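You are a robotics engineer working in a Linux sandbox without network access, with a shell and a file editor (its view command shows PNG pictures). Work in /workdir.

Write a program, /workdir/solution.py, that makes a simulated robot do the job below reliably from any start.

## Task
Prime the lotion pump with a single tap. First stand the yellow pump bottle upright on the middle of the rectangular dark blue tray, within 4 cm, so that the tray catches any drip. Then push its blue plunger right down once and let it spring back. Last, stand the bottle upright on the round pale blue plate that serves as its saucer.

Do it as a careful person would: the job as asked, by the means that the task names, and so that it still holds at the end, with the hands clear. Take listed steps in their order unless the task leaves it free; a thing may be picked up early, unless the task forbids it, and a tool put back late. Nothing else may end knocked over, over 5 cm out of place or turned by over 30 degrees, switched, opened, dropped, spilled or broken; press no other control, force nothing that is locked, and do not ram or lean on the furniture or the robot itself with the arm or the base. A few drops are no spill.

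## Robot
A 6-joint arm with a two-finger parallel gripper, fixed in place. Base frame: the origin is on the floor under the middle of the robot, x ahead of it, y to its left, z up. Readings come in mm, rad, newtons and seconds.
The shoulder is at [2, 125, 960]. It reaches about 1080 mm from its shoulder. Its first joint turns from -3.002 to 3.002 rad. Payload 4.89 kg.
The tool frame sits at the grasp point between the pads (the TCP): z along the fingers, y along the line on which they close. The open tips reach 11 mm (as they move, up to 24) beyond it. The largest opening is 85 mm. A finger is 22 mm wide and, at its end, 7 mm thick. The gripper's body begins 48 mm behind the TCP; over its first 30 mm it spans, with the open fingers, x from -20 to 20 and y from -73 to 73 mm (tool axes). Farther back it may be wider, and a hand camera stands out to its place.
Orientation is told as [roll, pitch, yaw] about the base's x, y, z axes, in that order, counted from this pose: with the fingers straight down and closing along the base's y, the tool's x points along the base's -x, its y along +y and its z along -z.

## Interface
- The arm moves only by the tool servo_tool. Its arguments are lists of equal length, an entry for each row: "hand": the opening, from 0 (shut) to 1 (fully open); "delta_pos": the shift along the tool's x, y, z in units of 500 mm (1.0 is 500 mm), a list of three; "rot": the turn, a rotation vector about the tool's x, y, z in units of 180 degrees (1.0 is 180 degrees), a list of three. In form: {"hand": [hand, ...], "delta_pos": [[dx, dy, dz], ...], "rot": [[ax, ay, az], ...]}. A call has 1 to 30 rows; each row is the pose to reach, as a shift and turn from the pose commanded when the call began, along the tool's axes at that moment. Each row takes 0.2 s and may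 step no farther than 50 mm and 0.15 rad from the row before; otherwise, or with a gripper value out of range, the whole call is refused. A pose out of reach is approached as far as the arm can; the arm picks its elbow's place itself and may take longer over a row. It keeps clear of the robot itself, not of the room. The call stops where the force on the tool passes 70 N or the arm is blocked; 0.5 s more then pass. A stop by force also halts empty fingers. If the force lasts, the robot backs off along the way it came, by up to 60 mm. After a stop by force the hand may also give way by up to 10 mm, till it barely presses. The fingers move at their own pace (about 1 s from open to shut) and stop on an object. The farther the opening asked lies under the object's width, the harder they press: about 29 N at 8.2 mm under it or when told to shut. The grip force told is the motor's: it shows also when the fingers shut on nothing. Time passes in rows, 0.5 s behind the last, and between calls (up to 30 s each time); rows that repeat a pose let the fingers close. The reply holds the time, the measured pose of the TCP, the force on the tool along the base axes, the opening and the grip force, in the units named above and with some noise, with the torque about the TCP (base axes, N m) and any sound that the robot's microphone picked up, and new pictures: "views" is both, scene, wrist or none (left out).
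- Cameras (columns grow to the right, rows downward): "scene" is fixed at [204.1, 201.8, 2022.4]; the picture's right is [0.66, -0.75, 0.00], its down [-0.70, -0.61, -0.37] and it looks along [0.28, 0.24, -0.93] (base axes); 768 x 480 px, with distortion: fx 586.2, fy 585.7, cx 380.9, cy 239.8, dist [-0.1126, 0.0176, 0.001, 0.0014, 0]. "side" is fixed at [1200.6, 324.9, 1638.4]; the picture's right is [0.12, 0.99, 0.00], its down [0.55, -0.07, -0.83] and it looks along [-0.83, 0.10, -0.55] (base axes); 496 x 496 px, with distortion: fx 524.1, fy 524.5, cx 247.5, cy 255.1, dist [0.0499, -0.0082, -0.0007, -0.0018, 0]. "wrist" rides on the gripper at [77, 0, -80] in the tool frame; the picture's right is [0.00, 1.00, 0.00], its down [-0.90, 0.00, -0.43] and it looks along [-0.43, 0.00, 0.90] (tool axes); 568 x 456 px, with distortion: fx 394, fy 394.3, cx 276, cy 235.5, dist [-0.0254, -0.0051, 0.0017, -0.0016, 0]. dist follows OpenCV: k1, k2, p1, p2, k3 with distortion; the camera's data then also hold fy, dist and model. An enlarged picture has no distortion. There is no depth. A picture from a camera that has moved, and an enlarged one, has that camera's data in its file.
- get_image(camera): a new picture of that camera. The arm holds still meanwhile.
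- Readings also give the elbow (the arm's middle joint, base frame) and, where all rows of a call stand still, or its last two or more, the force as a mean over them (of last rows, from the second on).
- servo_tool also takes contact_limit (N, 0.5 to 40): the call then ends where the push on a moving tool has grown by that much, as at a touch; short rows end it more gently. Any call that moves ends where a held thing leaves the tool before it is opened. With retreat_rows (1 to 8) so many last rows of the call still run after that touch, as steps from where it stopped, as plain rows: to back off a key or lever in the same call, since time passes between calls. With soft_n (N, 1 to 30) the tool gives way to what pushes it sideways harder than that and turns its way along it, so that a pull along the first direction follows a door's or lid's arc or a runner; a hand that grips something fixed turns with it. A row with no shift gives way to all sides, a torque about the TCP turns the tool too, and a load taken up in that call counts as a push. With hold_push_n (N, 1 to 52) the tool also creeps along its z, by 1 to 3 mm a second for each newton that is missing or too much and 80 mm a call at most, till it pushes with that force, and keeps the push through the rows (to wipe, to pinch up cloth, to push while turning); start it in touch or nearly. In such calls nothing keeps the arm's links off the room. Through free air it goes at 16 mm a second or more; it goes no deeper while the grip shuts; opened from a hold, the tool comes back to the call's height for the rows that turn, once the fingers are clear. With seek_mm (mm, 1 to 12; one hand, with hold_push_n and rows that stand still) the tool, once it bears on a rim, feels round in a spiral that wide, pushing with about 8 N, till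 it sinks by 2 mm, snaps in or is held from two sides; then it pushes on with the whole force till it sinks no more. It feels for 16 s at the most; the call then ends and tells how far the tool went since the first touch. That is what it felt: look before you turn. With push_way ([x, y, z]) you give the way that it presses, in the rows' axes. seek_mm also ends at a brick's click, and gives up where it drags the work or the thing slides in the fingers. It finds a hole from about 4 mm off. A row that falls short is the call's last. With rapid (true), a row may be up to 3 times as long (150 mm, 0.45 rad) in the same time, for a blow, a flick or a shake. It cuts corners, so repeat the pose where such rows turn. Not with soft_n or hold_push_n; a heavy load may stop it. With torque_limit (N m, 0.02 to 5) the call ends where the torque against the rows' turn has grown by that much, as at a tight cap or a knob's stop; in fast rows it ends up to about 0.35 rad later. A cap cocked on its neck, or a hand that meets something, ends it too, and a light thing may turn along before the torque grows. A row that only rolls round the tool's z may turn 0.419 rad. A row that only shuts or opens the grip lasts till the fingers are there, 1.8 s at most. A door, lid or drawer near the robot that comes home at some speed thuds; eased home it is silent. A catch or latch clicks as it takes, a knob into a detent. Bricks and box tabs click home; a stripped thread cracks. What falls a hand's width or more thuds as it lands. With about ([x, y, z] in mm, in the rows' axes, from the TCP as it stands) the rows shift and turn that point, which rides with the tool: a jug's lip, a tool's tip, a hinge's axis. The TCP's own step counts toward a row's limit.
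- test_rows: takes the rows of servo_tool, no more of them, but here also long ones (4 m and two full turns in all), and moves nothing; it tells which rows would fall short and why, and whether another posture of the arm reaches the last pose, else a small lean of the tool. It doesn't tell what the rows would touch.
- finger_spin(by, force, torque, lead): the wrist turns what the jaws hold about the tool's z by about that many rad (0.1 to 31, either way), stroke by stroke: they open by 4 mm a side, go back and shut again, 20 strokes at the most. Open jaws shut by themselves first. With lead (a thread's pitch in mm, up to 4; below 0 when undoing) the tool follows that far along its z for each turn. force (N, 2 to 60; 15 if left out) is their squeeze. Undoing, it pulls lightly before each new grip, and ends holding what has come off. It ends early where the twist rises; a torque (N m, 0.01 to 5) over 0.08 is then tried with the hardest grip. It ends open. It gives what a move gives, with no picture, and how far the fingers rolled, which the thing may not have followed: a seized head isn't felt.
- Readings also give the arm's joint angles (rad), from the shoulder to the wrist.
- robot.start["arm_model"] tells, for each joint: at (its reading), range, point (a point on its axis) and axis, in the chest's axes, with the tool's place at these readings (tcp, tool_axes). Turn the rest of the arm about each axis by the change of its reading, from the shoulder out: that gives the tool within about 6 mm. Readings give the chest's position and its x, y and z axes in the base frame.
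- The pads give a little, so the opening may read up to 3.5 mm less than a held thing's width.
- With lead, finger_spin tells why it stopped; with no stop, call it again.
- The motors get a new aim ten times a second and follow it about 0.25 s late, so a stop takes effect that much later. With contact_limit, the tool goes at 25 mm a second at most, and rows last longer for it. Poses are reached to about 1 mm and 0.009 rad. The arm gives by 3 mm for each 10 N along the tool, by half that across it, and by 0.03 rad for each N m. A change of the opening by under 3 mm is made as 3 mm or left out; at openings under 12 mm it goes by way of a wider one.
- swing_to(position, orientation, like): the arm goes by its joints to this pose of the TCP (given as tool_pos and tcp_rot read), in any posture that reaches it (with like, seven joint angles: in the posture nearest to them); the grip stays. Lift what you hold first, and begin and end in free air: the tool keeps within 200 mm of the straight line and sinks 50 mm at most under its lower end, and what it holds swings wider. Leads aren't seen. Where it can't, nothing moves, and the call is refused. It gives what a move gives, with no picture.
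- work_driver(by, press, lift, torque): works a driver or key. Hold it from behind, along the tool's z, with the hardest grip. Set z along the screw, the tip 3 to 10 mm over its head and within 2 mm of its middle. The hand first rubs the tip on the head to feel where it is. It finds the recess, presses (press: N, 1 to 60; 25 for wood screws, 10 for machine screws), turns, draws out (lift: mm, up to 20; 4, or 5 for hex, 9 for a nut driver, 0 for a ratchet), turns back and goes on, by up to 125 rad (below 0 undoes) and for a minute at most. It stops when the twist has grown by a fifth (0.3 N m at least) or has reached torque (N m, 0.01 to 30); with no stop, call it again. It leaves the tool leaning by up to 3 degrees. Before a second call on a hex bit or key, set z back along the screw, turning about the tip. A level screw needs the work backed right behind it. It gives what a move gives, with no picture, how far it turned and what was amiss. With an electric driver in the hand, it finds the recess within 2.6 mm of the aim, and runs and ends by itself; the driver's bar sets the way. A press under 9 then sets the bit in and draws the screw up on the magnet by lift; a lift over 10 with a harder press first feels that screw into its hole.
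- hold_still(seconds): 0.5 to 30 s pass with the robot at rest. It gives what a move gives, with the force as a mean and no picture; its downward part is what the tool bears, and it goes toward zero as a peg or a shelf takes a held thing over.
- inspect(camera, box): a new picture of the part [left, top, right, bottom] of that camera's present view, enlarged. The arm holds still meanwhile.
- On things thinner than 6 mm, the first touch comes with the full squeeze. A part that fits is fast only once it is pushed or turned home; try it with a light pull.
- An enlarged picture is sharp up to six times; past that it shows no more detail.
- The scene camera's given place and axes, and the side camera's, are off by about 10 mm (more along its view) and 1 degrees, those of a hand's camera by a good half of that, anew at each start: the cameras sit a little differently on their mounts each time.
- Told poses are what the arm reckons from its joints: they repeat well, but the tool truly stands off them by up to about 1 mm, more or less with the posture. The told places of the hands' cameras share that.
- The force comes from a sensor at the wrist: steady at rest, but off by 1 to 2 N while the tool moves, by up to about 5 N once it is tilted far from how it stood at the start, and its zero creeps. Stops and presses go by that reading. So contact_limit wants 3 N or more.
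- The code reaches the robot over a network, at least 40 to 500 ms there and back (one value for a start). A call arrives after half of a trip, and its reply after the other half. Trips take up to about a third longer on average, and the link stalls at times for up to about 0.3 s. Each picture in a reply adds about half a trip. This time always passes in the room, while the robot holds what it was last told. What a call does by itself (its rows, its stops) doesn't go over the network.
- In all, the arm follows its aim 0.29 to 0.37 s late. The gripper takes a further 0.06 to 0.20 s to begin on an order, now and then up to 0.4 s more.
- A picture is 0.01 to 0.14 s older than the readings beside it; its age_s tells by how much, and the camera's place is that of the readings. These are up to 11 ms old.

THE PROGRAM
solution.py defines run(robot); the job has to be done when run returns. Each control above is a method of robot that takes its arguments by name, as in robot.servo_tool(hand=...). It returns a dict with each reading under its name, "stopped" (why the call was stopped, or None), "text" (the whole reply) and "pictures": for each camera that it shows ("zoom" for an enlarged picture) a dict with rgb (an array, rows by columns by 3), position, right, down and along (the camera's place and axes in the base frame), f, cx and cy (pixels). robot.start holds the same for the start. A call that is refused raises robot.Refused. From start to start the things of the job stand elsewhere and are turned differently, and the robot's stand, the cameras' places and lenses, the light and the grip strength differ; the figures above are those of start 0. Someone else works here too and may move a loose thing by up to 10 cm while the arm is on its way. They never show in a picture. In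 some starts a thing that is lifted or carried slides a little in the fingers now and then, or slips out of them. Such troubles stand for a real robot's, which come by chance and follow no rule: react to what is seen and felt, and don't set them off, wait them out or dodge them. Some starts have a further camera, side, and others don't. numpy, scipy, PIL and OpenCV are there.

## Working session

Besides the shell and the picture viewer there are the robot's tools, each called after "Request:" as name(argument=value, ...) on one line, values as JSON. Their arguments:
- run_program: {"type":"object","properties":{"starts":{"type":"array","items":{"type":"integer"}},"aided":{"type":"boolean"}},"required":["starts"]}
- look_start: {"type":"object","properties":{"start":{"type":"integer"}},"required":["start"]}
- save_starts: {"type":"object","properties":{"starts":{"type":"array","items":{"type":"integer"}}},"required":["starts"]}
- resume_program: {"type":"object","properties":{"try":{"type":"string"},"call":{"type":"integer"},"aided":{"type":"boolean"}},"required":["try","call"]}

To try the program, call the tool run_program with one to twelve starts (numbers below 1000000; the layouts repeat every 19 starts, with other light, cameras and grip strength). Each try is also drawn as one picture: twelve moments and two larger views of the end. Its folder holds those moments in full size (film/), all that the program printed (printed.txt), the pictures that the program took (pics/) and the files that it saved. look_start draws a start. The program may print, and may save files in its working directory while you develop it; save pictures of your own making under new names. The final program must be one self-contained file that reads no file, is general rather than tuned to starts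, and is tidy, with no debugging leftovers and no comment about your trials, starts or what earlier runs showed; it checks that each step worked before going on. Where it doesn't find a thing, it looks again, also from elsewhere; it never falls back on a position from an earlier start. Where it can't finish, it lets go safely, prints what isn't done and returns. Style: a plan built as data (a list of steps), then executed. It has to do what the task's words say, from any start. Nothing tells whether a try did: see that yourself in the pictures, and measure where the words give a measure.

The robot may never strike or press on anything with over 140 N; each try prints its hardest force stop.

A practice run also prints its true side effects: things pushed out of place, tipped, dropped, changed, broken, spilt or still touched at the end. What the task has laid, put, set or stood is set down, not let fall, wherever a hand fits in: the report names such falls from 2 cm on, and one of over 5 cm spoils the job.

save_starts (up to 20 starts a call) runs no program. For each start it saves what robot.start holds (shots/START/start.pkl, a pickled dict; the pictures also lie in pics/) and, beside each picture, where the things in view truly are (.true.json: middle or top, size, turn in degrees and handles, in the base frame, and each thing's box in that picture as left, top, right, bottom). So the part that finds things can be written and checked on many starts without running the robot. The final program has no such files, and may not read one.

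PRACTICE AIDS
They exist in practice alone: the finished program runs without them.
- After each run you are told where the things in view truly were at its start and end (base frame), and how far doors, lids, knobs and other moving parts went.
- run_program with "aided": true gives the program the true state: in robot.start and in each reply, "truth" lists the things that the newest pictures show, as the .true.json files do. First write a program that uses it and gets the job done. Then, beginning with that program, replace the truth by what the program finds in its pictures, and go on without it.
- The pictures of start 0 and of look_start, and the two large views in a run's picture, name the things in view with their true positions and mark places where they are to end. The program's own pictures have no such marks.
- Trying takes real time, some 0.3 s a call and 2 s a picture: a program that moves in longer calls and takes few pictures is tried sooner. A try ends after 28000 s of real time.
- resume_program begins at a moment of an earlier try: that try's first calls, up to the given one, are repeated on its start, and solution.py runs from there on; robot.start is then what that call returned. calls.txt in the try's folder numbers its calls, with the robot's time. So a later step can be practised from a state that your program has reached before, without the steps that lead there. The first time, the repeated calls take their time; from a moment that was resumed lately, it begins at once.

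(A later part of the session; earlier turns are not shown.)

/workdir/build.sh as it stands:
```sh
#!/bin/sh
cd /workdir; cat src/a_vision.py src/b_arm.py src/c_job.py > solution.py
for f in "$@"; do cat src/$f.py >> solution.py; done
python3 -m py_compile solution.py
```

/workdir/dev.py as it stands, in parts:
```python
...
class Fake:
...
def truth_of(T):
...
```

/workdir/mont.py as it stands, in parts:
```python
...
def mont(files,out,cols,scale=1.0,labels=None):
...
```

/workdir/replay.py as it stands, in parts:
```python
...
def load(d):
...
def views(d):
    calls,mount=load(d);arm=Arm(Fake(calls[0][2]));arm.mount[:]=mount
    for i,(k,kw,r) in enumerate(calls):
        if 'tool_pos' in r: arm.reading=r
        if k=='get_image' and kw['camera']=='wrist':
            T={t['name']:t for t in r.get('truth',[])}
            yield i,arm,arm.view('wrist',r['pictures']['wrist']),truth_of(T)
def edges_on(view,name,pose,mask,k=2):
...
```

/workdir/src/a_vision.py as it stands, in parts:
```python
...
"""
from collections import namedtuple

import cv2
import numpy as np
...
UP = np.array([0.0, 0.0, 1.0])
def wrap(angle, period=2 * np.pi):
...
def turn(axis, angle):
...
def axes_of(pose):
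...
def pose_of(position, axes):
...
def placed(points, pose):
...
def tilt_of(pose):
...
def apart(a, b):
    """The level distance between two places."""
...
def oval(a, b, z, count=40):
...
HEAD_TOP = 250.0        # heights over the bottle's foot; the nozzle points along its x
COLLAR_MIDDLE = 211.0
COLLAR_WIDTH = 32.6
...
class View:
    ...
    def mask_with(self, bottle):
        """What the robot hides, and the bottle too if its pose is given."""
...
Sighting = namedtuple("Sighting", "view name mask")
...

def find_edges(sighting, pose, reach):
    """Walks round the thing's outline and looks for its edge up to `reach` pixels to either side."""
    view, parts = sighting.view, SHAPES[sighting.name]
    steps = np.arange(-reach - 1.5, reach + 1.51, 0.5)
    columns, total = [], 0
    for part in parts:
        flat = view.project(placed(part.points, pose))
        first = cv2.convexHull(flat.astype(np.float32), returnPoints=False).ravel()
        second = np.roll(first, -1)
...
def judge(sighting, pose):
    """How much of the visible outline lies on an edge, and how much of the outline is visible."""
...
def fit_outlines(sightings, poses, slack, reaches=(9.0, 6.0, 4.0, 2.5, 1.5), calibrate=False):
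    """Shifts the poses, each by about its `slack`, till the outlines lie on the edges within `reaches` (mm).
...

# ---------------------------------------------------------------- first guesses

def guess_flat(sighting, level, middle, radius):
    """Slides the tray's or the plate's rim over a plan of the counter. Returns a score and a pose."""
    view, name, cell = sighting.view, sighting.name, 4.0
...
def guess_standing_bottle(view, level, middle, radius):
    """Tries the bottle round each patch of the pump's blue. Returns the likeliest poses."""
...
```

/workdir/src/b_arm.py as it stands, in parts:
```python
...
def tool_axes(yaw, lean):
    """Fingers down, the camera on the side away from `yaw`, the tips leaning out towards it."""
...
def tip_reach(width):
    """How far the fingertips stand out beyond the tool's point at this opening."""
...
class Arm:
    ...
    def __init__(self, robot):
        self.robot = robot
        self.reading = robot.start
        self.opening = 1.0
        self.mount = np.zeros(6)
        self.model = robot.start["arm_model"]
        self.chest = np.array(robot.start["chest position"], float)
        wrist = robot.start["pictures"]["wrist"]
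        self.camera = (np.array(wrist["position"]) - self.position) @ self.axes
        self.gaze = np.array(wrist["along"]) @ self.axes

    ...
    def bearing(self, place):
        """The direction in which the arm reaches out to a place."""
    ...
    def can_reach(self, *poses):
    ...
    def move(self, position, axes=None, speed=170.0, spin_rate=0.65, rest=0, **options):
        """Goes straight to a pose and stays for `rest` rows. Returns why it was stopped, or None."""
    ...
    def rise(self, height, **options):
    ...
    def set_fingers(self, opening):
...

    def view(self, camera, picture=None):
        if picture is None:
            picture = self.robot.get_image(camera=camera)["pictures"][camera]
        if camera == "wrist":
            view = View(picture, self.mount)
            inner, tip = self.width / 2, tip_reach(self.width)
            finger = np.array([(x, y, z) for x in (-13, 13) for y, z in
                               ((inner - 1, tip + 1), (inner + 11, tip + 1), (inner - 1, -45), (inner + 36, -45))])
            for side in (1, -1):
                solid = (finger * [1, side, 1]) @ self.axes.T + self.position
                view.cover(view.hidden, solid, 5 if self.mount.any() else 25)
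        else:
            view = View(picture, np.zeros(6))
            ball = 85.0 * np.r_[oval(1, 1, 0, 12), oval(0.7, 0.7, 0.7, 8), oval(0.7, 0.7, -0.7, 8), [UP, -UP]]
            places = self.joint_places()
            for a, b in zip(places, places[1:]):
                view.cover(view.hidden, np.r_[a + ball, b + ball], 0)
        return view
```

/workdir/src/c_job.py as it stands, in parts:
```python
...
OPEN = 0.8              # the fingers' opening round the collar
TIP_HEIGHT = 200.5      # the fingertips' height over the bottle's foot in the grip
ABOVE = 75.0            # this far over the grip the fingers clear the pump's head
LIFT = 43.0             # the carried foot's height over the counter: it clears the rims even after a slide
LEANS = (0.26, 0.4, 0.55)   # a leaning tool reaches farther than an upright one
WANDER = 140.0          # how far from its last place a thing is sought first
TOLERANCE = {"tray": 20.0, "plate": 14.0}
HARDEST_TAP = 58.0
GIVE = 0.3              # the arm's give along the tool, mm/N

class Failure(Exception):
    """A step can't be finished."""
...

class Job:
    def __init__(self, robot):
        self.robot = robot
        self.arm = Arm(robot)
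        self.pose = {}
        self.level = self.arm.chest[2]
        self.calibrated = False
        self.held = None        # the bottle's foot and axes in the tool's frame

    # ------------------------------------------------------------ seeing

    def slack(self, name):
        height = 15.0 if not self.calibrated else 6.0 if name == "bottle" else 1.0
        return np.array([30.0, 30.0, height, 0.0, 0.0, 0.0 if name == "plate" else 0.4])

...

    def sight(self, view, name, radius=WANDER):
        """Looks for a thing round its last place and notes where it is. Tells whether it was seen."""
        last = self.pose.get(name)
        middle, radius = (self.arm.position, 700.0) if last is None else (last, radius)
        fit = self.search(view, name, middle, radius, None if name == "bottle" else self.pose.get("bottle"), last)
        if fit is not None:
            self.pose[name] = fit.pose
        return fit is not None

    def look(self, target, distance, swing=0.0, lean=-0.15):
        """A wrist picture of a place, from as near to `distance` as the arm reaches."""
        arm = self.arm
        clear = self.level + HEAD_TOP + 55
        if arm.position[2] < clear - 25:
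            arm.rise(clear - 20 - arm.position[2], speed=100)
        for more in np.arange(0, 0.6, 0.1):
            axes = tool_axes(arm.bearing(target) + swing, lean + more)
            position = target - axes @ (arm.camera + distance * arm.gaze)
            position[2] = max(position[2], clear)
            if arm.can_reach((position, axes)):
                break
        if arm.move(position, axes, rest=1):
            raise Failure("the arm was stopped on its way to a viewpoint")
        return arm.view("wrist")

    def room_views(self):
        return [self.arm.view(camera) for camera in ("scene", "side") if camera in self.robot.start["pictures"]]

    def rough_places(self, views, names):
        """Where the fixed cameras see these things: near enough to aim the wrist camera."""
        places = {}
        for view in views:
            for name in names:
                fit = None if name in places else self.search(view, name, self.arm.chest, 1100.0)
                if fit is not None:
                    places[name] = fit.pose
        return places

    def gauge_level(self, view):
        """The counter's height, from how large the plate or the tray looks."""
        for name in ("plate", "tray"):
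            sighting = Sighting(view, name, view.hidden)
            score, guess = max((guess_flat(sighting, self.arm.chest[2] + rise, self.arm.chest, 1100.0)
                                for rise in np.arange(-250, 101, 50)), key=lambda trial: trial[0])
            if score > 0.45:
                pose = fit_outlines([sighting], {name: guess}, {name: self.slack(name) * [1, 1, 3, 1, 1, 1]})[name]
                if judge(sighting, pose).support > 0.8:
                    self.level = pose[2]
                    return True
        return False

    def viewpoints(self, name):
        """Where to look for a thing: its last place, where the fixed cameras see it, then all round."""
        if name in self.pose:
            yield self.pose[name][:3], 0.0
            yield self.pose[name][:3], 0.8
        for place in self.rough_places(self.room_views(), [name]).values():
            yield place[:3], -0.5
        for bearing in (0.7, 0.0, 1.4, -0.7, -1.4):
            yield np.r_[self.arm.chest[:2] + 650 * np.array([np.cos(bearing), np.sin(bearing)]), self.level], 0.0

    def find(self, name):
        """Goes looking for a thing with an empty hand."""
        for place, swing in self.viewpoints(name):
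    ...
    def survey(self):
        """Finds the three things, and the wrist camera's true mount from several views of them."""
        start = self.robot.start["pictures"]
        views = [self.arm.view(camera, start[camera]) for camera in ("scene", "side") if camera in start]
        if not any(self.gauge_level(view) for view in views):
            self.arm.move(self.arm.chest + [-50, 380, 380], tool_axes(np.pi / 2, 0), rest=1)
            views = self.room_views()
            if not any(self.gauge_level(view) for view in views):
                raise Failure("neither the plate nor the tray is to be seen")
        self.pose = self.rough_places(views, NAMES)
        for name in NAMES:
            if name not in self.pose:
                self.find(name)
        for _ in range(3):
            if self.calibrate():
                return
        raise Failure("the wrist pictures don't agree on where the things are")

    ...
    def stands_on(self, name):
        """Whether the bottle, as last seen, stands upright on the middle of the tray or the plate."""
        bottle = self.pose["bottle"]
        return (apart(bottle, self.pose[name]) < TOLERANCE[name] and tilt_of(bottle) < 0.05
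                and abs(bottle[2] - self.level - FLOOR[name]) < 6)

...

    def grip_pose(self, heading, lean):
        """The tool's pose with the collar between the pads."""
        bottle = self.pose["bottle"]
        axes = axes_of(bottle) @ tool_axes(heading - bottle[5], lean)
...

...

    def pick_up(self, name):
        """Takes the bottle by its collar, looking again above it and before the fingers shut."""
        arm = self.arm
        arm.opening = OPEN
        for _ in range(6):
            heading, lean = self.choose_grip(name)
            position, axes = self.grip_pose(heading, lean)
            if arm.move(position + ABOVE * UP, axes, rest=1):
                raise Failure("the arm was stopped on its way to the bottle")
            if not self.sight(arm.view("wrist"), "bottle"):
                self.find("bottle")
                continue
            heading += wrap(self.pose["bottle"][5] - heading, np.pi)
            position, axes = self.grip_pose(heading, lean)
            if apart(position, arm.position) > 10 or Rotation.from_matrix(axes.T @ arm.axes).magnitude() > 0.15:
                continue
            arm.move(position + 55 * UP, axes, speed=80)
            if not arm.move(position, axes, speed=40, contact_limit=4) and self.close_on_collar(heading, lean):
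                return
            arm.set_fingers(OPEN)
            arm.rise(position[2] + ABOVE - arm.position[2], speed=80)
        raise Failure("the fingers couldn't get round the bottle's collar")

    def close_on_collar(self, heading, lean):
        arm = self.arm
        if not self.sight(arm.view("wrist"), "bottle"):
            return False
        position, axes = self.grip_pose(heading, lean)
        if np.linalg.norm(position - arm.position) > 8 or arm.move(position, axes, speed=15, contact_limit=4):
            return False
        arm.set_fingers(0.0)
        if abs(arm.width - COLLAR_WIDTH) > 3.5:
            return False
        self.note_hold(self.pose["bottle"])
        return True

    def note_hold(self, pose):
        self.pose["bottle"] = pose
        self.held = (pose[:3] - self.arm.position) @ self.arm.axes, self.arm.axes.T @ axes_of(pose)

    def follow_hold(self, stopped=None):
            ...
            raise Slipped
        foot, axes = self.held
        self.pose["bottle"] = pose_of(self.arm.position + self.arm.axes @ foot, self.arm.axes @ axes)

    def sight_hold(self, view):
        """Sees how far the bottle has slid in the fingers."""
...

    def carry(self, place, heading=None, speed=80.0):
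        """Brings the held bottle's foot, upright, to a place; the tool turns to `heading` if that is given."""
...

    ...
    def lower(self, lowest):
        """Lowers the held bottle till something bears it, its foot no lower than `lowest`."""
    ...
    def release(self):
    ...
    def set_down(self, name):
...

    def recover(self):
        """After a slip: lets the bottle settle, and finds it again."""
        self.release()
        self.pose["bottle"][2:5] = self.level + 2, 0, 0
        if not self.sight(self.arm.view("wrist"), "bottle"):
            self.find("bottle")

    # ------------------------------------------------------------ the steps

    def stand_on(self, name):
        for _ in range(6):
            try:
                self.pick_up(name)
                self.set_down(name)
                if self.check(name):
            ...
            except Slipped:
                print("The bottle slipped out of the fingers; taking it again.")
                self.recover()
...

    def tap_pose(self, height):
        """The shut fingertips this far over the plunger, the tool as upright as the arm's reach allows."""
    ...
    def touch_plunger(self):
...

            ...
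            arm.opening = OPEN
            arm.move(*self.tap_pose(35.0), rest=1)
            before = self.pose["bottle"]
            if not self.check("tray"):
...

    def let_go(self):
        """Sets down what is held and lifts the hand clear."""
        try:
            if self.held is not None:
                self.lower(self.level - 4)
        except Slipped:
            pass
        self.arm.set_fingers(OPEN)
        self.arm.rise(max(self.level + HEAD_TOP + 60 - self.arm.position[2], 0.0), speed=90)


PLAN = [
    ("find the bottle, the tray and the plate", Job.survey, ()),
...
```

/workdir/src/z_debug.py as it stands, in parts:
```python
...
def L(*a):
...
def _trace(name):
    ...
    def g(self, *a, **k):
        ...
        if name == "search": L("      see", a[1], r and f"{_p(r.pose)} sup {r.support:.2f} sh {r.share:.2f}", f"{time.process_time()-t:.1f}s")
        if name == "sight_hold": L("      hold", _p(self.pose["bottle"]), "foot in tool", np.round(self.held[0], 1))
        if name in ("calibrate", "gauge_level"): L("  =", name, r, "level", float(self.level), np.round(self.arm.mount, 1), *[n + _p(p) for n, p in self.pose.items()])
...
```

```bash
cd /workdir; python3 - <<'E'
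p='src/a_vision.py'; s=open(p).read()
s=s.replace('''

# ---------------------------------------------------------------- first guesses
''','''

def refit(sighting, guess, slack, **options):
    """Fits one thing to one picture."""
    return judge(sighting, fit_outlines([sighting], {sighting.name: guess}, {sighting.name: slack},
                                        **options)[sighting.name])


# ---------------------------------------------------------------- first guesses
''')
s+='''

def guess_leaning_bottle(upright):
    """The bottle leaning every way, with its collar where that of the upright one is."""
    collar = placed(COLLAR_MIDDLE * UP, upright)
    for tilt, count in ((0.08, 6), (0.17, 10), (0.27, 14)):
        for hinge in oval(tilt, tilt, 0, count):
            pose = np.r_[0, 0, 0, hinge[:2], upright[5]]
            pose[:3] = collar - placed(COLLAR_MIDDLE * UP, pose)
            yield pose
'''
open(p,'w').write(s)

p='src/b_arm.py'; s=open(p).read()
s=s.replace('''        self.mount = np.zeros(6)
''','''        self.home = self.position, self.axes
        self.mount = np.zeros(6)
''')
open(p,'w').write(s)

p='src/c_job.py'; s=open(p).read()
def between(a,b,new):
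    global s
    i=s.index(a); j=s.index(b,i); s=s[:i]+new+s[j:]
s=s.replace('''GIVE = 0.3 ''','''BORNE = 3.0             # this much of the bottle's weight is felt beyond doubt
GIVE = 0.3 ''')
s=s.replace('''class Job:
''','''Hold = namedtuple("Hold", "foot axes width")    # the held bottle, in the tool's frame


class Job:
''')
s=s.replace('''        self.held = None        # the bottle's foot and axes in the tool's frame
''','''        self.hold = None
        self.taken_from = None
        self.unloaded = None    # the force reading before the bottle was taken up
''')
between('    def slack(','    def sight(','''    def slack(self, name, tilt=0.0):
        height = 15.0 if not self.calibrated else 6.0 if name == "bottle" else 1.0
        return np.array([30.0, 30.0, height, tilt, tilt, 0.0 if name == "plate" else 0.4])

    def search(self, view, name, middle, radius, bottle=None, last=None):
        """The best fit of a thing within `radius` of a place, or None if the picture doesn't show it."""
        sighting = Sighting(view, name, view.mask_with(bottle))
        if name == "bottle":
            guesses = guess_standing_bottle(view, self.level + 2, middle, radius)
        else:
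            score, guess = guess_flat(sighting, self.level, middle, radius)
            guesses = [guess] if score > 0.25 else []
        if last is not None:
            guesses.append(last * [1, 1, 1, 0, 0, 1])
        support, share = (0.62 if name == "bottle" else 0.72, 0.2) if radius <= WANDER else (0.72, 0.45)
        fits = [fit for fit in (refit(sighting, guess, self.slack(name)) for guess in guesses) if fit.share > share]
        best = max(fits, key=lambda fit: fit.support + 0.2 * fit.share, default=None)
        if name == "bottle" and self.calibrated and best is not None and best.support < 0.85:
            best = self.allow_lean(sighting, best)
        return best if best is not None and best.support > support else None

    def allow_lean(self, sighting, upright):
        """A leaning bottle's fit if that is clearly better than the upright one's."""
        fits = [refit(sighting, guess, self.slack("bottle", 0.1)) for guess in guess_leaning_bottle(upright.pose)]
        best = max(fits, key=lambda fit: fit.support + 0.2 * fit.share)
        leans = tilt_of(best.pose) > 0.04 and best.support > max(upright.support + 0.08, 0.7)
        return best if leans else upright

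''')
between('    def look(','    def room_views','''    def travel(self, position, axes):
        """Moves the empty hand through free air, rising over the bottle first."""
        arm = self.arm
        low = self.level + HEAD_TOP + 35 - arm.position[2]
        if low > 5 and apart(position, arm.position) > 25:
            arm.rise(low, speed=100)
        if arm.move(position, axes, rest=1):
            raise Failure("the arm was stopped on its way")

    def look(self, target, distance, swing=0.0, lean=-0.15):
        """A wrist picture of a place, leaning the tool as much more as the arm's reach calls for."""
        arm = self.arm
        for more in np.arange(0, 0.6, 0.1):
            axes = tool_axes(arm.bearing(target) + swing, lean + more)
            position = target - axes @ (arm.camera + distance * arm.gaze)
            position[2] = max(position[2], self.level + HEAD_TOP + 55)
            if arm.can_reach((position, axes)):
                self.travel(position, axes)
                break
        return arm.view("wrist")

''')
s=s.replace('''                pose = fit_outlines([sighting], {name: guess}, {name: self.slack(name) * [1, 1, 3, 1, 1, 1]})[name]
                if judge(sighting, pose).support > 0.8:
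                    self.level = pose[2]
''','''                fit = refit(sighting, guess, self.slack(name) * [1, 1, 3, 1, 1, 1])
                if fit.support > 0.8:
                    self.level = fit.pose[2]
''')
between('    def room_views','    def rough_places','''    def room_views(self, swing=0.0):
        """Pictures of the fixed cameras, with the arm drawn back and swung aside by `swing`."""
        arm, aside = self.arm, turn("z", swing)
        self.travel(arm.chest + aside @ (arm.home[0] - arm.chest), aside @ arm.home[1])
        return [arm.view(camera) for camera in ("scene", "side") if camera in self.robot.start["pictures"]]

''')
between('    def viewpoints','    def find','''    def viewpoints(self, name):
        """Where to look for a thing: its last place, where the fixed cameras see it, round the other things."""
        if name in self.pose:
            yield self.pose[name], 0.0
            yield self.pose[name], 0.8
        for place in self.rough_places(self.room_views(), [name]).values():
            yield place, -0.5
        for place in list(self.pose.values()):
            yield place, 0.0
            yield place, -0.8

''')
between('        start = self.robot.start["pictures"]\n        views','        self.pose = self.rough_places(views','''        for swing in (0.0, 0.5, -0.5):
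            views = self.room_views(swing)
            if any(self.gauge_level(view) for view in views + [self.arm.view("wrist")]):
                break
        else:
            raise Failure("neither the plate nor the tray is to be seen")
''')
between('    def pick_up','    def carry','''    def pick_up(self, name):
        """Takes the bottle by its collar, looking again above it and before the fingers shut."""
        arm = self.arm
        arm.opening = OPEN
        for _ in range(6):
            heading, lean = self.choose_grip(name)
            position, axes = self.grip_pose(heading, lean, ABOVE)
            self.travel(position, axes)
            if not self.sight(arm.view("wrist"), "bottle"):
                self.find("bottle")
                continue
            heading += wrap(self.pose["bottle"][5] - heading, np.pi)
            position, axes = self.grip_pose(heading, lean, ABOVE)
            if apart(position, arm.position) > 10 or Rotation.from_matrix(axes.T @ arm.axes).magnitude() > 0.15:
                continue
            arm.move(*self.grip_pose(heading, lean, ABOVE - 20), speed=80)
            if self.close_on_collar(heading, lean):
                return
            arm.set_fingers(OPEN)
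            arm.move(position, axes, speed=60)
        raise Failure("the fingers couldn't get round the bottle's collar")

    def close_on_collar(self, heading, lean):
        arm, bottle = self.arm, self.pose["bottle"]
        if arm.move(*self.grip_pose(heading, lean), speed=40, contact_limit=4):
            return False
        view = arm.view("wrist")
        fit = refit(Sighting(view, "bottle", view.hidden), bottle, self.slack("bottle") * [1, 1, 1, 1, 1, 0.2])
        if fit.support < 0.55 or apart(fit.pose, bottle) > 8:
            return False
        self.pose["bottle"] = self.taken_from = fit.pose
        if arm.move(*self.grip_pose(heading, lean), speed=15, contact_limit=4):
            return False
        self.unloaded = arm.push
        arm.set_fingers(0.0)
        if abs(arm.width - COLLAR_WIDTH) > 3.5:
            return False
        self.note_hold(fit.pose)
        return True

    def note_hold(self, pose):
        arm = self.arm
        self.pose["bottle"] = pose
        self.hold = Hold((pose[:3] - arm.position) @ arm.axes, arm.axes.T @ axes_of(pose), arm.width)

    def follow_hold(self, stopped):
        """Moves the bottle's noted pose along with the tool, and makes sure that it is still held."""
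        arm = self.arm
        self.pose["bottle"] = pose_of(arm.position + arm.axes @ self.hold.foot, arm.axes @ self.hold.axes)
        if arm.width < self.hold.width - 4 or "left the tool" in (stopped or ""):
            raise Slipped

    def sight_hold(self, view, slides=(0, 6, 12)):
        """Sees how far the bottle has slid in the fingers. Tells whether it was seen there."""
        sighting = Sighting(view, "bottle", view.hidden)
        slack = np.array([2.0, 2.0, 6.0, 0.008, 0.008, 0.08])
        best = max((refit(sighting, self.pose["bottle"] - [0, 0, slide, 0, 0, 0], slack, reaches=(5.0, 3.0, 2.0, 1.2))
                    for slide in slides), key=lambda fit: fit.support)
        if best.support > 0.55:
            self.note_hold(best.pose)
        return best.support > 0.55

''')
between('    def grip_pose','    def pick_up','''    def grip_pose(self, heading, lean, above=0.0):
        """The tool's pose with the collar between the pads, or this far above that."""
        bottle = self.pose["bottle"]
        axes = axes_of(bottle) @ tool_axes(heading - bottle[5], lean)
        beyond = (COLLAR_MIDDLE - TIP_HEIGHT) / np.cos(lean) - tip_reach(COLLAR_WIDTH)
        return placed((COLLAR_MIDDLE + above) * UP, bottle) + beyond * axes[:, 2], axes

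    def choose_grip(self, name):
        """A heading with the nozzle between the fingers, and the least lean that reaches the goal too."""
        arm, bottle, goal = self.arm, self.pose["bottle"], self.pose[name]
        heading = arm.bearing(bottle) + wrap(bottle[5] - arm.bearing(bottle), np.pi)
        for lean in LEANS:
            position, axes = self.grip_pose(heading, lean, ABOVE)
            over_goal = np.r_[goal[:2], position[2]], tool_axes(arm.bearing(goal), lean)
            if arm.can_reach((position, axes), over_goal):
                return heading, lean
        return heading, LEANS[0]

''')
s=s.replace('''        foot, axes = self.held
        tool = turn("z", self.pose["bottle"][5] + swing) @ axes.T
        stopped = arm.move(place - tool @ foot, tool, speed=speed, spin_rate=0.45, rest=2)
''','''        tool = turn("z", self.pose["bottle"][5] + swing) @ self.hold.axes.T
        stopped = arm.move(place - tool @ self.hold.foot, tool, speed=speed, spin_rate=0.45, rest=2)
''')
s=s.replace("        self.held = None\n","        self.hold = None\n")
between('    def recover','    # ------------------------------------------------------------ the steps','''    def recover(self):
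        """After a slip: keeps the bottle if it still hangs by its head, else finds it again."""
        arm = self.arm
        arm.rise(0, rest=4)
        if arm.push < self.unloaded - BORNE and self.sight_hold(arm.view("wrist"), range(0, 43, 6)):
            return
        self.release()
        self.pose["bottle"][2] = self.level + 2
        if not self.sight(arm.view("wrist"), "bottle"):
            self.find("bottle")

''')
s=s.replace('''                self.pick_up(name)
                self.set_down(name)''','''                if self.hold is None:
                    self.pick_up(name)
                self.set_down(name)''')
s=s.replace('print("The bottle slipped out of the fingers; taking it again.")','print("The bottle has slipped.")')
s=s.replace('''            arm.move(*self.tap_pose(35.0), rest=1)
''','''            self.travel(*self.tap_pose(35.0))
''')
between('    def let_go','PLAN = [','''    def let_go(self):
        """Puts a held bottle back where it stood, or else down where it is, and lifts the hand clear."""
        if self.hold is not None:
            with suppress(Failure, Slipped):
                self.carry(np.r_[self.taken_from[:2], self.level + LIFT])
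            with suppress(Slipped):
                self.lower(self.level - 4)
        self.arm.set_fingers(OPEN)
        self.arm.rise(max(self.level + HEAD_TOP + 60 - self.arm.position[2], 0.0), speed=90)


''')
open(p,'w').write(s)
p='src/a_vision.py'; s=open(p).read()
s=s.replace("from collections import namedtuple\n","from collections import namedtuple\nfrom contextlib import suppress\n")
open(p,'w').write(s)
p='src/b_arm.py'; s=open(p).read()
s=s.replace('''    def view(self, camera, picture=None):
        if picture is None:
            picture = self.robot.get_image(camera=camera)["pictures"][camera]
''','''    def view(self, camera):
        picture = self.robot.get_image(camera=camera)["pictures"][camera]
''')
open(p,'w').write(s)
p='src/z_debug.py'; s=open(p).read()
s=s.replace("self.held[0]","self.hold.foot").replace('''L("      hold", _p''','''L("      hold", r, _p''')
open(p,'w').write(s)
s=open('replay.py').read()
s=s.replace("yield i,arm,arm.view('wrist',r['pictures']['wrist']),truth_of(T)","arm.robot.get_image=lambda camera,r=r:r\n            yield i,arm,arm.view('wrist'),truth_of(T)")
open('replay.py','w').write(s)
E
./build.sh z_debug
cat > t_lean.py <<'E'
from replay import *
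exec(open('src/c_job.py').read())
from multiprocessing import Pool
def work(d):
    out=[];calls,mount=load(d);job=Job(Fake(calls[0][2]));job.level=910;job.calibrated=True
    for i,arm,v,T in views(d):
        if 'bottle' not in T or arm.position[2]<1190: continue
        t=time.time();s=Sighting(v,'bottle',v.hidden);up=refit(s,T['bottle'],job.slack('bottle'))
        if up.support>.9: continue
        fits=[refit(s,g,job.slack('bottle',.1)) for g in guess_leaning_bottle(up.pose)]
        b=max(fits,key=lambda f:f.support+.2*f.share)
        out.append(f'{d[-3:]} #{i} up {up.support:.2f} lean {b.support:.2f} tilt {tilt_of(b.pose):.3f} {time.time()-t:.1f}s')
    return out
if __name__=='__main__':
    R=sum(Pool(2).map(work,sorted(glob.glob('runs/008_*'))),[]);print(len(R));print('\n'.join(sorted(R,key=lambda l:-float(l.split()[7]))[:8]))
E
python3 t_lean.py
```

```text
34
101 #27 up 0.85 lean 0.88 tilt 0.013 1.0s
103 #63 up 0.89 lean 0.90 tilt 0.012 0.8s
106 #43 up 0.90 lean 0.92 tilt 0.010 1.0s
108 #66 up 0.89 lean 0.92 tilt 0.009 1.2s
100 #64 up 0.90 lean 0.91 tilt 0.008 0.8s
101 #15 up 0.85 lean 0.89 tilt 0.008 1.0s
101 #78 up 0.87 lean 0.90 tilt 0.008 0.8s
108 #67 up 0.88 lean 0.90 tilt 0.008 0.9s
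```

```bash
cd /workdir; python3 - <<'E'
p='src/c_job.py'; s=open(p).read()
s=s.replace('''            guesses.append(last * [1, 1, 1, 0, 0, 1])
''','''            guesses += [last * [1, 1, 1, 0, 0, 1]] + ([last] if tilt_of(last) > LEANING else [])
''')
s=s.replace("tilt_of(best.pose) > 0.04","tilt_of(best.pose) > LEANING").replace("tilt_of(bottle) < 0.05","tilt_of(bottle) < LEANING")
s=s.replace('''HARDEST_TAP =''','''LEANING = 0.04          # a bottle that tilts more than this isn't upright
HARDEST_TAP =''')
open(p,'w').write(s)
E
cat > src/y_belief.py <<'E'

# DEV ONLY: wrong beliefs about where things are, to exercise the re-finding code
_rng = np.random.default_rng()
_done = set()
def _shift(job, name, key, r):
    if key in _done: return
    _done.add(key); a = _rng.uniform(0, 2 * np.pi)
    job.pose[name] = job.pose[name] + [r * np.cos(a), r * np.sin(a), 0, 0, 0, _rng.uniform(-.4, .4) * (name != "plate")]
    L("STAGE shift", name, round(r * np.cos(a)), round(r * np.sin(a)))
_pick, _bring = Job.pick_up, Job.bring_over
def pick_up(self, name): _shift(self, "bottle", "b" + name, 100); return _pick(self, name)
def bring_over(self, name): _shift(self, name, name, 100); return _bring(self, name)
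Job.pick_up, Job.bring_over = pick_up, bring_over
E
./build.sh y_belief z_debug
cat > brief.py <<'E'
import sys,glob,re
for d in sorted(sum([glob.glob(f'runs/{a}*') for a in sys.argv[1:]],[])):
    out=[]
    for l in open(d+'/log.txt'):
        if l.startswith('>'): out.append(l[2:].strip().replace('close_on_collar','close').replace(' ',':'))
        elif l.startswith('STAGE'): out.append('**'+l[6:].strip()+'**')
        elif re.search(r'see \w+ None',l): out.append('!'+l.split()[1][0])
        elif l.strip().startswith('hold'): out.append('h' if 'True' in l else 'h!')
        elif 'row' in l and 'servo' not in l: out.append('R')
    print(d[5:],' '.join(out))
E
```

```text
(no output)
```

Request:
run_program(starts=[300,301,302,303,304,305], aided=true)

```text
start 300: the program ran to its end; ended at 116 s after 84 calls; force stops 0; side effects: none; picture: runs/010_start300/film.png
truly, at the start (base frame, mm): lotion pump bottle middle [390.0, 489.0, 1021.0], turned -69.0 degrees; plastic tray inside top [632.0, 351.0, 914.0], turned -135.0 degrees; lotion pump bottle pump middle [386.0, 498.0, 1153.0], slid to -0.0 (shut 0.0, open 13.0); side plate middle [324.0, 726.0, 922.0], turned -149.0 degrees
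truly, at the end (base frame, mm): lotion pump bottle middle [324.0, 725.0, 1026.0], turned -109.0 degrees; plastic tray inside top [632.0, 351.0, 914.0], turned -135.0 degrees; lotion pump bottle pump middle [327.0, 734.0, 1158.0], slid to -0.0 (shut 0.0, open 13.0); side plate middle [324.0, 726.0, 922.0], turned -149.0 degrees; receipt middle [127.0, 792.0, 911.0], its own corners [[191.0, 834.0, 910.0], [118.0, 868.0, 910.0], [63.0, 750.0, 910.0], [136.0, 716.0, 910.0]], 100% lying open; lid middle [636.0, 792.0, 1054.0], turned -127.0 degrees; ballpoint pen middle [246.0, 886.0, 914.0], turned -55.0 degrees
truly, parts that move: lotion pump bottle pump slides from 0 (shut) to 13 (open) mm: -0 at the start, -0 to 13 on the way, -0 at the end; clothespin jaw turns from 0 (shut) to 12 (open) degrees: -0 at the start, -0 to -0 on the way, -0 at the end; clothespin jaw turns from 0 (shut) to 12 (open) degrees: -0 at the start, -0 to -0 on the way, -0 at the end; clothespin jaw turns from 0 (shut) to 12 (open) degrees: -0 at the start, -0 to -0 on the way, -0 at the end; clothespin jaw turns from 0 (shut) to 12 (open) degrees: -0 at the start, -0 to -0 on the way, -0 at the end; clothespin jaw turns from 0 (shut) to 12 (open) degrees: -0 at the start, -0 to -0 on the way, -0 at the end
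Done: the pump is primed and the bottle stands on the plate.

start 301: the program ran to its end; ended at 145 s after 103 calls; force stops 0; side effects: none; picture: runs/010_start301/film.png
truly, at the start (base frame, mm): lotion pump bottle middle [476.0, 537.0, 1021.0], turned 64.0 degrees; plastic tray inside top [703.0, 351.0, 914.0], turned -135.0 degrees; lotion pump bottle pump middle [472.0, 529.0, 1153.0], slid to -0.0 (shut 0.0, open 13.0); side plate middle [389.0, 700.0, 922.0], turned -135.0 degrees
truly, at the end (base frame, mm): lotion pump bottle middle [389.0, 700.0, 1026.0], turned 65.0 degrees; plastic tray inside top [703.0, 351.0, 914.0], turned -135.0 degrees; lotion pump bottle pump middle [385.0, 691.0, 1158.0], slid to -0.0 (shut 0.0, open 13.0); side plate middle [389.0, 700.0, 922.0], turned -135.0 degrees; receipt middle [198.0, 792.0, 911.0], its own corners [[262.0, 834.0, 910.0], [189.0, 868.0, 910.0], [134.0, 750.0, 910.0], [207.0, 716.0, 910.0]], 100% lying open
truly, parts that move: lotion pump bottle pump slides from 0 (shut) to 13 (open) mm: -0 at the start, -0 to 13 on the way, -0 at the end; clothespin jaw turns from 0 (shut) to 12 (open) degrees: -0 at the start, -0 to -0 on the way, -0 at the end; clothespin jaw turns from 0 (shut) to 12 (open) degrees: -0 at the start, -0 to -0 on the way, -0 at the end; clothespin jaw turns from 0 (shut) to 12 (open) degrees: -0 at the start, -0 to -0 on the way, -0 at the end; clothespin jaw turns from 0 (shut) to 12 (open) degrees: -0 at the start, -0 to -0 on the way, -0 at the end; clothespin jaw turns from 0 (shut) to 12 (open) degrees: -0 at the start, -0 to -0 on the way, -0 at the end
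The bottle has slipped.
Done: the pump is primed and the bottle stands on the plate.

start 302: the program ran to its end; ended at 183 s after 127 calls; force stops 0; side effects: none; picture: runs/010_start302/film.png
truly, at the start (base frame, mm): lotion pump bottle middle [452.0, 499.0, 1021.0], turned 77.0 degrees; plastic tray inside top [703.0, 351.0, 914.0], turned -135.0 degrees; lotion pump bottle pump middle [449.0, 489.0, 1153.0], slid to -0.0 (shut 0.0, open 13.0); side plate middle [389.0, 700.0, 922.0], turned -135.0 degrees
truly, at the end (base frame, mm): lotion pump bottle middle [389.0, 698.0, 1026.0], turned 68.0 degrees; plastic tray inside top [703.0, 354.0, 914.0], turned -135.0 degrees; lotion pump bottle pump middle [385.0, 689.0, 1158.0], slid to -0.0 (shut 0.0, open 13.0); side plate middle [389.0, 700.0, 922.0], turned -135.0 degrees; receipt middle [198.0, 792.0, 911.0], its own corners [[262.0, 834.0, 910.0], [189.0, 868.0, 910.0], [134.0, 750.0, 910.0], [207.0, 716.0, 910.0]], 100% lying open
truly, parts that move: lotion pump bottle pump slides from 0 (shut) to 13 (open) mm: -0 at the start, -0 to 13 on the way, -0 at the end
The bottle has slipped.
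The bottle has slipped.
The bottle has slipped.
Done: the pump is primed and the bottle stands on the plate.

start 303: the program ran to its end; ended at 120 s after 85 calls; force stops 0; side effects: none; picture: runs/010_start303/film.png
truly, at the start (base frame, mm): lotion pump bottle middle [515.0, 500.0, 1021.0], turned 146.0 degrees; plastic tray inside top [703.0, 280.0, 914.0], turned -135.0 degrees; lotion pump bottle pump middle [524.0, 495.0, 1153.0], slid to -0.0 (shut 0.0, open 13.0); side plate middle [404.0, 647.0, 922.0], turned -55.0 degrees
truly, at the end (base frame, mm): lotion pump bottle middle [404.0, 647.0, 1026.0], turned -117.0 degrees; plastic tray inside top [703.0, 280.0, 914.0], turned -135.0 degrees; lotion pump bottle pump middle [408.0, 656.0, 1158.0], slid to -0.0 (shut 0.0, open 13.0); side plate middle [404.0, 647.0, 922.0], turned -55.0 degrees; receipt middle [198.0, 721.0, 911.0], its own corners [[262.0, 763.0, 910.0], [189.0, 797.0, 910.0], [134.0, 679.0, 910.0], [207.0, 645.0, 910.0]], 100% lying open; ballpoint pen middle [317.0, 815.0, 914.0], turned -55.0 degrees; lid middle [707.0, 721.0, 1054.0], turned -127.0 degrees
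truly, parts that move: lotion pump bottle pump slides from 0 (shut) to 13 (open) mm: -0 at the start, -0 to 13 on the way, -0 at the end
Done: the pump is primed and the bottle stands on the plate.

start 304: the program ran to its end; ended at 124 s after 87 calls; force stops 0; side effects: none; picture: runs/010_start304/film.png
truly, at the start (base frame, mm): lotion pump bottle middle [440.0, 513.0, 1021.0], turned 52.0 degrees; plastic tray inside top [667.0, 316.0, 914.0], turned -135.0 degrees; lotion pump bottle pump middle [434.0, 506.0, 1153.0], slid to -0.0 (shut 0.0, open 13.0); side plate middle [374.0, 685.0, 922.0], turned -135.0 degrees
truly, at the end (base frame, mm): lotion pump bottle middle [374.0, 682.0, 1026.0], turned 66.0 degrees; plastic tray inside top [667.0, 316.0, 914.0], turned -135.0 degrees; lotion pump bottle pump middle [369.0, 673.0, 1158.0], slid to -0.0 (shut 0.0, open 13.0); side plate middle [374.0, 685.0, 922.0], turned -135.0 degrees; receipt middle [162.0, 757.0, 911.0], its own corners [[226.0, 799.0, 910.0], [154.0, 832.0, 910.0], [99.0, 715.0, 910.0], [171.0, 681.0, 910.0]], 100% lying open; lid middle [672.0, 757.0, 1054.0], turned -127.0 degrees; ballpoint pen middle [281.0, 850.0, 914.0], turned -55.0 degrees
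truly, parts that move: lotion pump bottle pump slides from 0 (shut) to 13 (open) mm: -0 at the start, -0 to 13 on the way, -0 at the end
Done: the pump is primed and the bottle stands on the plate.

start 305: the program ran to its end; ended at 108 s after 84 calls; force stops 0; side effects: none; picture: runs/010_start305/film.png
truly, at the start (base frame, mm): lotion pump bottle middle [452.0, 467.0, 1021.0], turned -135.0 degrees; plastic tray inside top [632.0, 280.0, 914.0], turned -135.0 degrees; lotion pump bottle pump middle [459.0, 474.0, 1153.0], slid to -0.0 (shut 0.0, open 13.0); side plate middle [351.0, 616.0, 922.0], turned 30.0 degrees
truly, at the end (base frame, mm): lotion pump bottle middle [351.0, 615.0, 1026.0], turned -114.0 degrees; plastic tray inside top [632.0, 280.0, 914.0], turned -135.0 degrees; lotion pump bottle pump middle [355.0, 624.0, 1158.0], slid to -0.0 (shut 0.0, open 13.0); side plate middle [351.0, 616.0, 922.0], turned 30.0 degrees; lid middle [636.0, 721.0, 1054.0], turned -127.0 degrees; receipt middle [127.0, 721.0, 911.0], its own corners [[191.0, 763.0, 910.0], [118.0, 797.0, 910.0], [63.0, 679.0, 910.0], [136.0, 645.0, 910.0]], 100% lying open
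truly, parts that move: lotion pump bottle pump slides from 0 (shut) to 13 (open) mm: -0 at the start, -0 to 13 on the way, -0 at the end
Done: the pump is primed and the bottle stands on the plate.
```

```bash
cd /workdir; python3 brief.py 010
```

```text
010_start300 calibrate !p !t pick_up:tray **shift bottle -98 20** close bring_over:tray **shift tray 0 100** h !t h h lower h release check:tray touch_plunger check:tray press_home plunger_is_up pick_up:plate **shift bottle 41 -91** close bring_over:plate **shift plate -100 1** h h lower h release check:plate check:plate
010_start301 calibrate R !p R !t pick_up:tray **shift bottle 23 97** !b find:bottle R R close bring_over:tray **shift tray -64 77** recover release pick_up:tray close bring_over:tray h h lower h release check:tray touch_plunger check:tray press_home plunger_is_up pick_up:plate **shift bottle 85 -53** close bring_over:plate **shift plate -20 98** h !p h h lower h release check:plate check:plate
010_start302 calibrate R !t pick_up:tray **shift bottle 43 -90** !b find:bottle !b close bring_over:tray **shift tray -97 -26** recover release pick_up:tray close bring_over:tray h h lower h release check:tray touch_plunger check:tray press_home plunger_is_up pick_up:plate **shift bottle -89 -46** close bring_over:plate **shift plate 92 -39** recover release pick_up:plate close bring_over:plate recover release pick_up:plate close bring_over:plate h h lower h release check:plate check:plate
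010_start303 calibrate !p R !t pick_up:tray **shift bottle -75 -66** !b find:bottle close bring_over:tray **shift tray -100 6** h h lower h release check:tray touch_plunger check:tray press_home plunger_is_up pick_up:plate **shift bottle -30 -95** close bring_over:plate **shift plate 73 -68** h h lower h release check:plate check:plate
010_start304 calibrate !t pick_up:tray **shift bottle -98 -22** !b find:bottle close bring_over:tray **shift tray 59 81** h !t h h lower h release check:tray touch_plunger check:tray press_home plunger_is_up pick_up:plate **shift bottle -35 -94** close bring_over:plate **shift plate -86 -51** h h lower h release check:plate check:plate
010_start305 calibrate !p !t pick_up:tray **shift bottle -11 99** close bring_over:tray **shift tray -33 94** h h lower h release check:tray touch_plunger check:tray press_home plunger_is_up pick_up:plate **shift bottle -53 85** close bring_over:plate **shift plate 2 100** h !p h h lower h release check:plate check:plate
```

```bash
cd /workdir; for d in runs/010_start301 runs/010_start302; do echo $d; grep -B4 -A7 "> recover" $d/log.txt | grep -v "^>" | cut -c1-120; done
```

```text
runs/010_start301
   #34 servo 41.4 [474.4, 533.3, 1135.0] Fz 0.44 w 32.8  
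STAGE shift tray -64 77
   #35 servo 43.2 [474.0, 533.6, 1175.3] Fz -0.93 w 22.0 stopped in row 7: the held thing left the tool; th 
   #36 servo 46.1 [473.7, 533.6, 1175.0] Fz -0.23 w 22.0  
   #37 servo 49.0 [474.1, 534.0, 1175.8] Fz -0.95 w 68.0  
   #38 servo 51.1 [474.0, 533.9, 1250.1] Fz -0.3 w 68.0  
      TRUE bottle [476.0, 538.0] 910.0 yaw -116.0 tilt 0
      see bottle [475.4 537.3 911.7 t0.0 y-115] sup 0.95 sh 0.93 0.1s
runs/010_start302
   #34 servo 44.9 [451.0, 494.9, 1133.8] Fz 0.05 w 32.8  
STAGE shift tray -97 -26
   #35 servo 47.1 [451.8, 494.3, 1177.1] Fz -0.52 w 22.1 stopped in row 7: the held thing left the tool; th 
   #36 servo 49.0 [451.9, 494.3, 1177.1] Fz 0.17 w 22.1  
   #37 servo 50.7 [451.8, 494.2, 1177.0] Fz -0.24 w 68.0  
   #38 servo 52.8 [451.5, 494.0, 1251.8] Fz -0.9 w 68.0  
      TRUE bottle [453.0, 498.0] 910.0 yaw -103.0 tilt 0
      see bottle [453.3 497.5 911.6 t0.0 y-103] sup 0.95 sh 0.94 0.1s
--
   #84 servo 117.1 [700.7, 349.3, 1138.6] Fz -0.12 w 32.8  
STAGE shift plate 92 -39
   #85 servo 118.7 [700.6, 349.8, 1174.5] Fz -1.1 w 22.1 stopped in row 5: the held thing left the tool; th 
   #86 servo 121.5 [700.3, 349.5, 1174.7] Fz -1.07 w 22.1  
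   #87 servo 124.2 [700.1, 349.4, 1175.3] Fz -1.64 w 68.0  
   #88 servo 126.3 [700.5, 349.9, 1249.7] Fz -1.2 w 68.0  
      TRUE bottle [704.0, 354.0] 914.0 yaw -136.0 tilt 0
      see bottle [703.9 353.6 915.0 t0.0 y-136] sup 0.92 sh 0.95 0.1s
--
   #96 servo 135.0 [701.7, 351.1, 1138.4] Fz -0.5 w 68.0  
   #97 servo 136.9 [701.8, 351.7, 1138.7] Fz -0.46 w 32.8  
   #98 servo 138.8 [701.3, 351.1, 1177.9] Fz 0.11 w 22.1 stopped in row 6: the held thing left the tool; th 
   #99 servo 140.7 [701.2, 351.1, 1178.2] Fz 0.35 w 22.1  
   #100 servo 142.6 [701.1, 351.1, 1178.0] Fz -0.59 w 68.8  
   #101 servo 144.7 [700.9, 351.1, 1252.8] Fz -0.7 w 68.8  
      TRUE bottle [699.0, 356.0] 914.0 yaw -137.0 tilt 0
      see bottle [698.9 354.7 915.1 t0.0 y-137] sup 0.94 sh 0.94 0.1s
```

View /workdir/runs/010_start302/film.png

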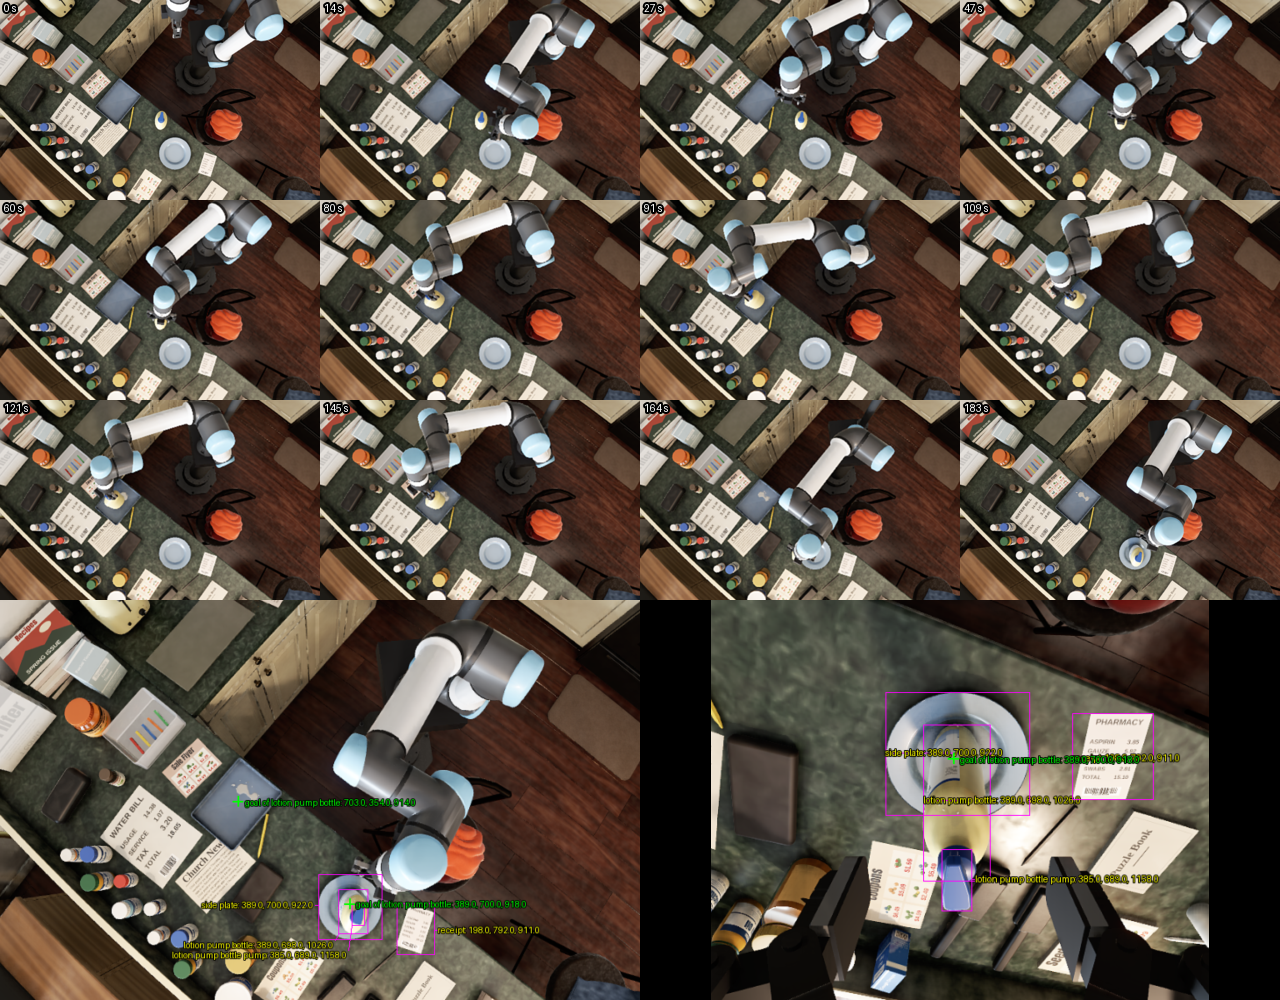

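```bash
cd /workdir; python3 - <<'E'
from replay import *
calls,_=load('runs/010_start302')
ims=[];lab=[]
for i,(k,kw,r) in enumerate(calls):
    if k=='get_image' and kw['camera']=='wrist' and i>66:
        print(i,[(t['name'][-4:],{a:b for a,b in t.items() if a in('slid','slid_to','moves','centre')}) for t in r['truth'] if 'pump' in t['name'][-5:]],[t['name'] for t in r['truth']][3:])
        ims.append(np.ascontiguousarray(r['pictures']['wrist']['rgb'][...,::-1]));lab.append(i)
f=sorted(glob.glob('runs/010_start302/film/*'))
e=[cv2.resize(cv2.imread(x)[170:320,210:400],None,fx=3,fy=3,interpolation=cv2.INTER_CUBIC) for x in (f[-2],f[-1])]
mont(ims[1:7]+e,'v/a.png',4,.8,lab[1:7]+['f','f'])
E
```

```text
73 [('pump', {'centre': [697.0, 345.0, 1157.0], 'moves': 'slides'})] ['side plate', 'plastic tray', 'ballpoint pen', 'flyer', 'newsletter', 'wallet', 'bill', 'lid']
76 [('pump', {'centre': [697.0, 345.0, 1157.0], 'moves': 'slides'})] ['side plate', 'plastic tray', 'ballpoint pen', 'flyer', 'newsletter', 'wallet']
79 [('pump', {'centre': [697.0, 345.0, 1157.0], 'moves': 'slides'})] ['side plate', 'plastic tray', 'ballpoint pen', 'flyer', 'newsletter', 'wallet', 'bill', 'lid']
82 [('pump', {'centre': [697.0, 345.0, 1157.0], 'moves': 'slides'})] ['side plate', 'plastic tray', 'ballpoint pen', 'flyer', 'newsletter', 'wallet', 'bill', 'lid', 'lid', 'clear storage box', 'lid', 'pepper jar', 'lid']
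89 [('pump', {'centre': [697.0, 347.0, 1157.0], 'moves': 'slides'})] ['side plate', 'plastic tray', 'ballpoint pen', 'flyer', 'newsletter', 'wallet']
92 [('pump', {'centre': [697.0, 347.0, 1157.0], 'moves': 'slides'})] ['side plate', 'plastic tray', 'ballpoint pen', 'flyer', 'newsletter', 'wallet', 'bill', 'lid']
95 [('pump', {'centre': [697.0, 347.0, 1157.0], 'moves': 'slides'})] ['side plate', 'plastic tray', 'ballpoint pen', 'flyer', 'newsletter', 'wallet', 'bill', 'lid', 'lid', 'clear storage box', 'lid', 'pepper jar', 'lid']
102 [('pump', {'centre': [692.0, 349.0, 1157.0], 'moves': 'slides'})] ['side plate', 'plastic tray', 'ballpoint pen', 'flyer', 'newsletter', 'wallet']
105 [('pump', {'centre': [692.0, 349.0, 1157.0], 'moves': 'slides'})] ['side plate', 'plastic tray', 'ballpoint pen', 'flyer', 'newsletter', 'wallet', 'bill']
108 [('pump', {'centre': [692.0, 349.0, 1157.0], 'moves': 'slides'})] ['side plate', 'plastic tray', 'ballpoint pen', 'flyer', 'newsletter', 'wallet', 'bill', 'lid', 'lid', 'clear storage box', 'lid', 'lid', 'pill bottle']
113 [('pump', {'centre': [476.0, 653.0, 1187.0], 'moves': 'slides'})] ['side plate', 'lid', 'wallet', 'honey jar', 'ballpoint pen', 'flyer', 'ballpoint pen', 'hairbrush', 'receipt', 'lid', 'newsletter', 'lid', 'cream tub']
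115 [('pump', {'centre': [385.0, 693.0, 1193.0], 'moves': 'slides'})] ['side plate', 'ballpoint pen', 'receipt', 'lid', 'wallet', 'hairbrush', 'honey jar', 'flyer', 'ballpoint pen', 'booklet', 'hairbrush']
120 [('pump', {'centre': [386.0, 692.0, 1159.0], 'moves': 'slides'})] ['side plate', 'ballpoint pen', 'receipt', 'lid', 'wallet', 'hairbrush', 'flyer', 'honey jar', 'ballpoint pen', 'booklet', 'hairbrush']
123 [('pump', {'centre': [385.0, 689.0, 1158.0], 'moves': 'slides'})] ['side plate', 'ballpoint pen', 'lid', 'receipt', 'wallet', 'honey jar', 'hairbrush', 'flyer']
126 [('pump', {'centre': [385.0, 689.0, 1158.0], 'moves': 'slides'})] ['side plate', 'receipt']
127 [('pump', {'centre': [385.0, 689.0, 1158.0], 'moves': 'slides'})] ['side plate', 'receipt']
```

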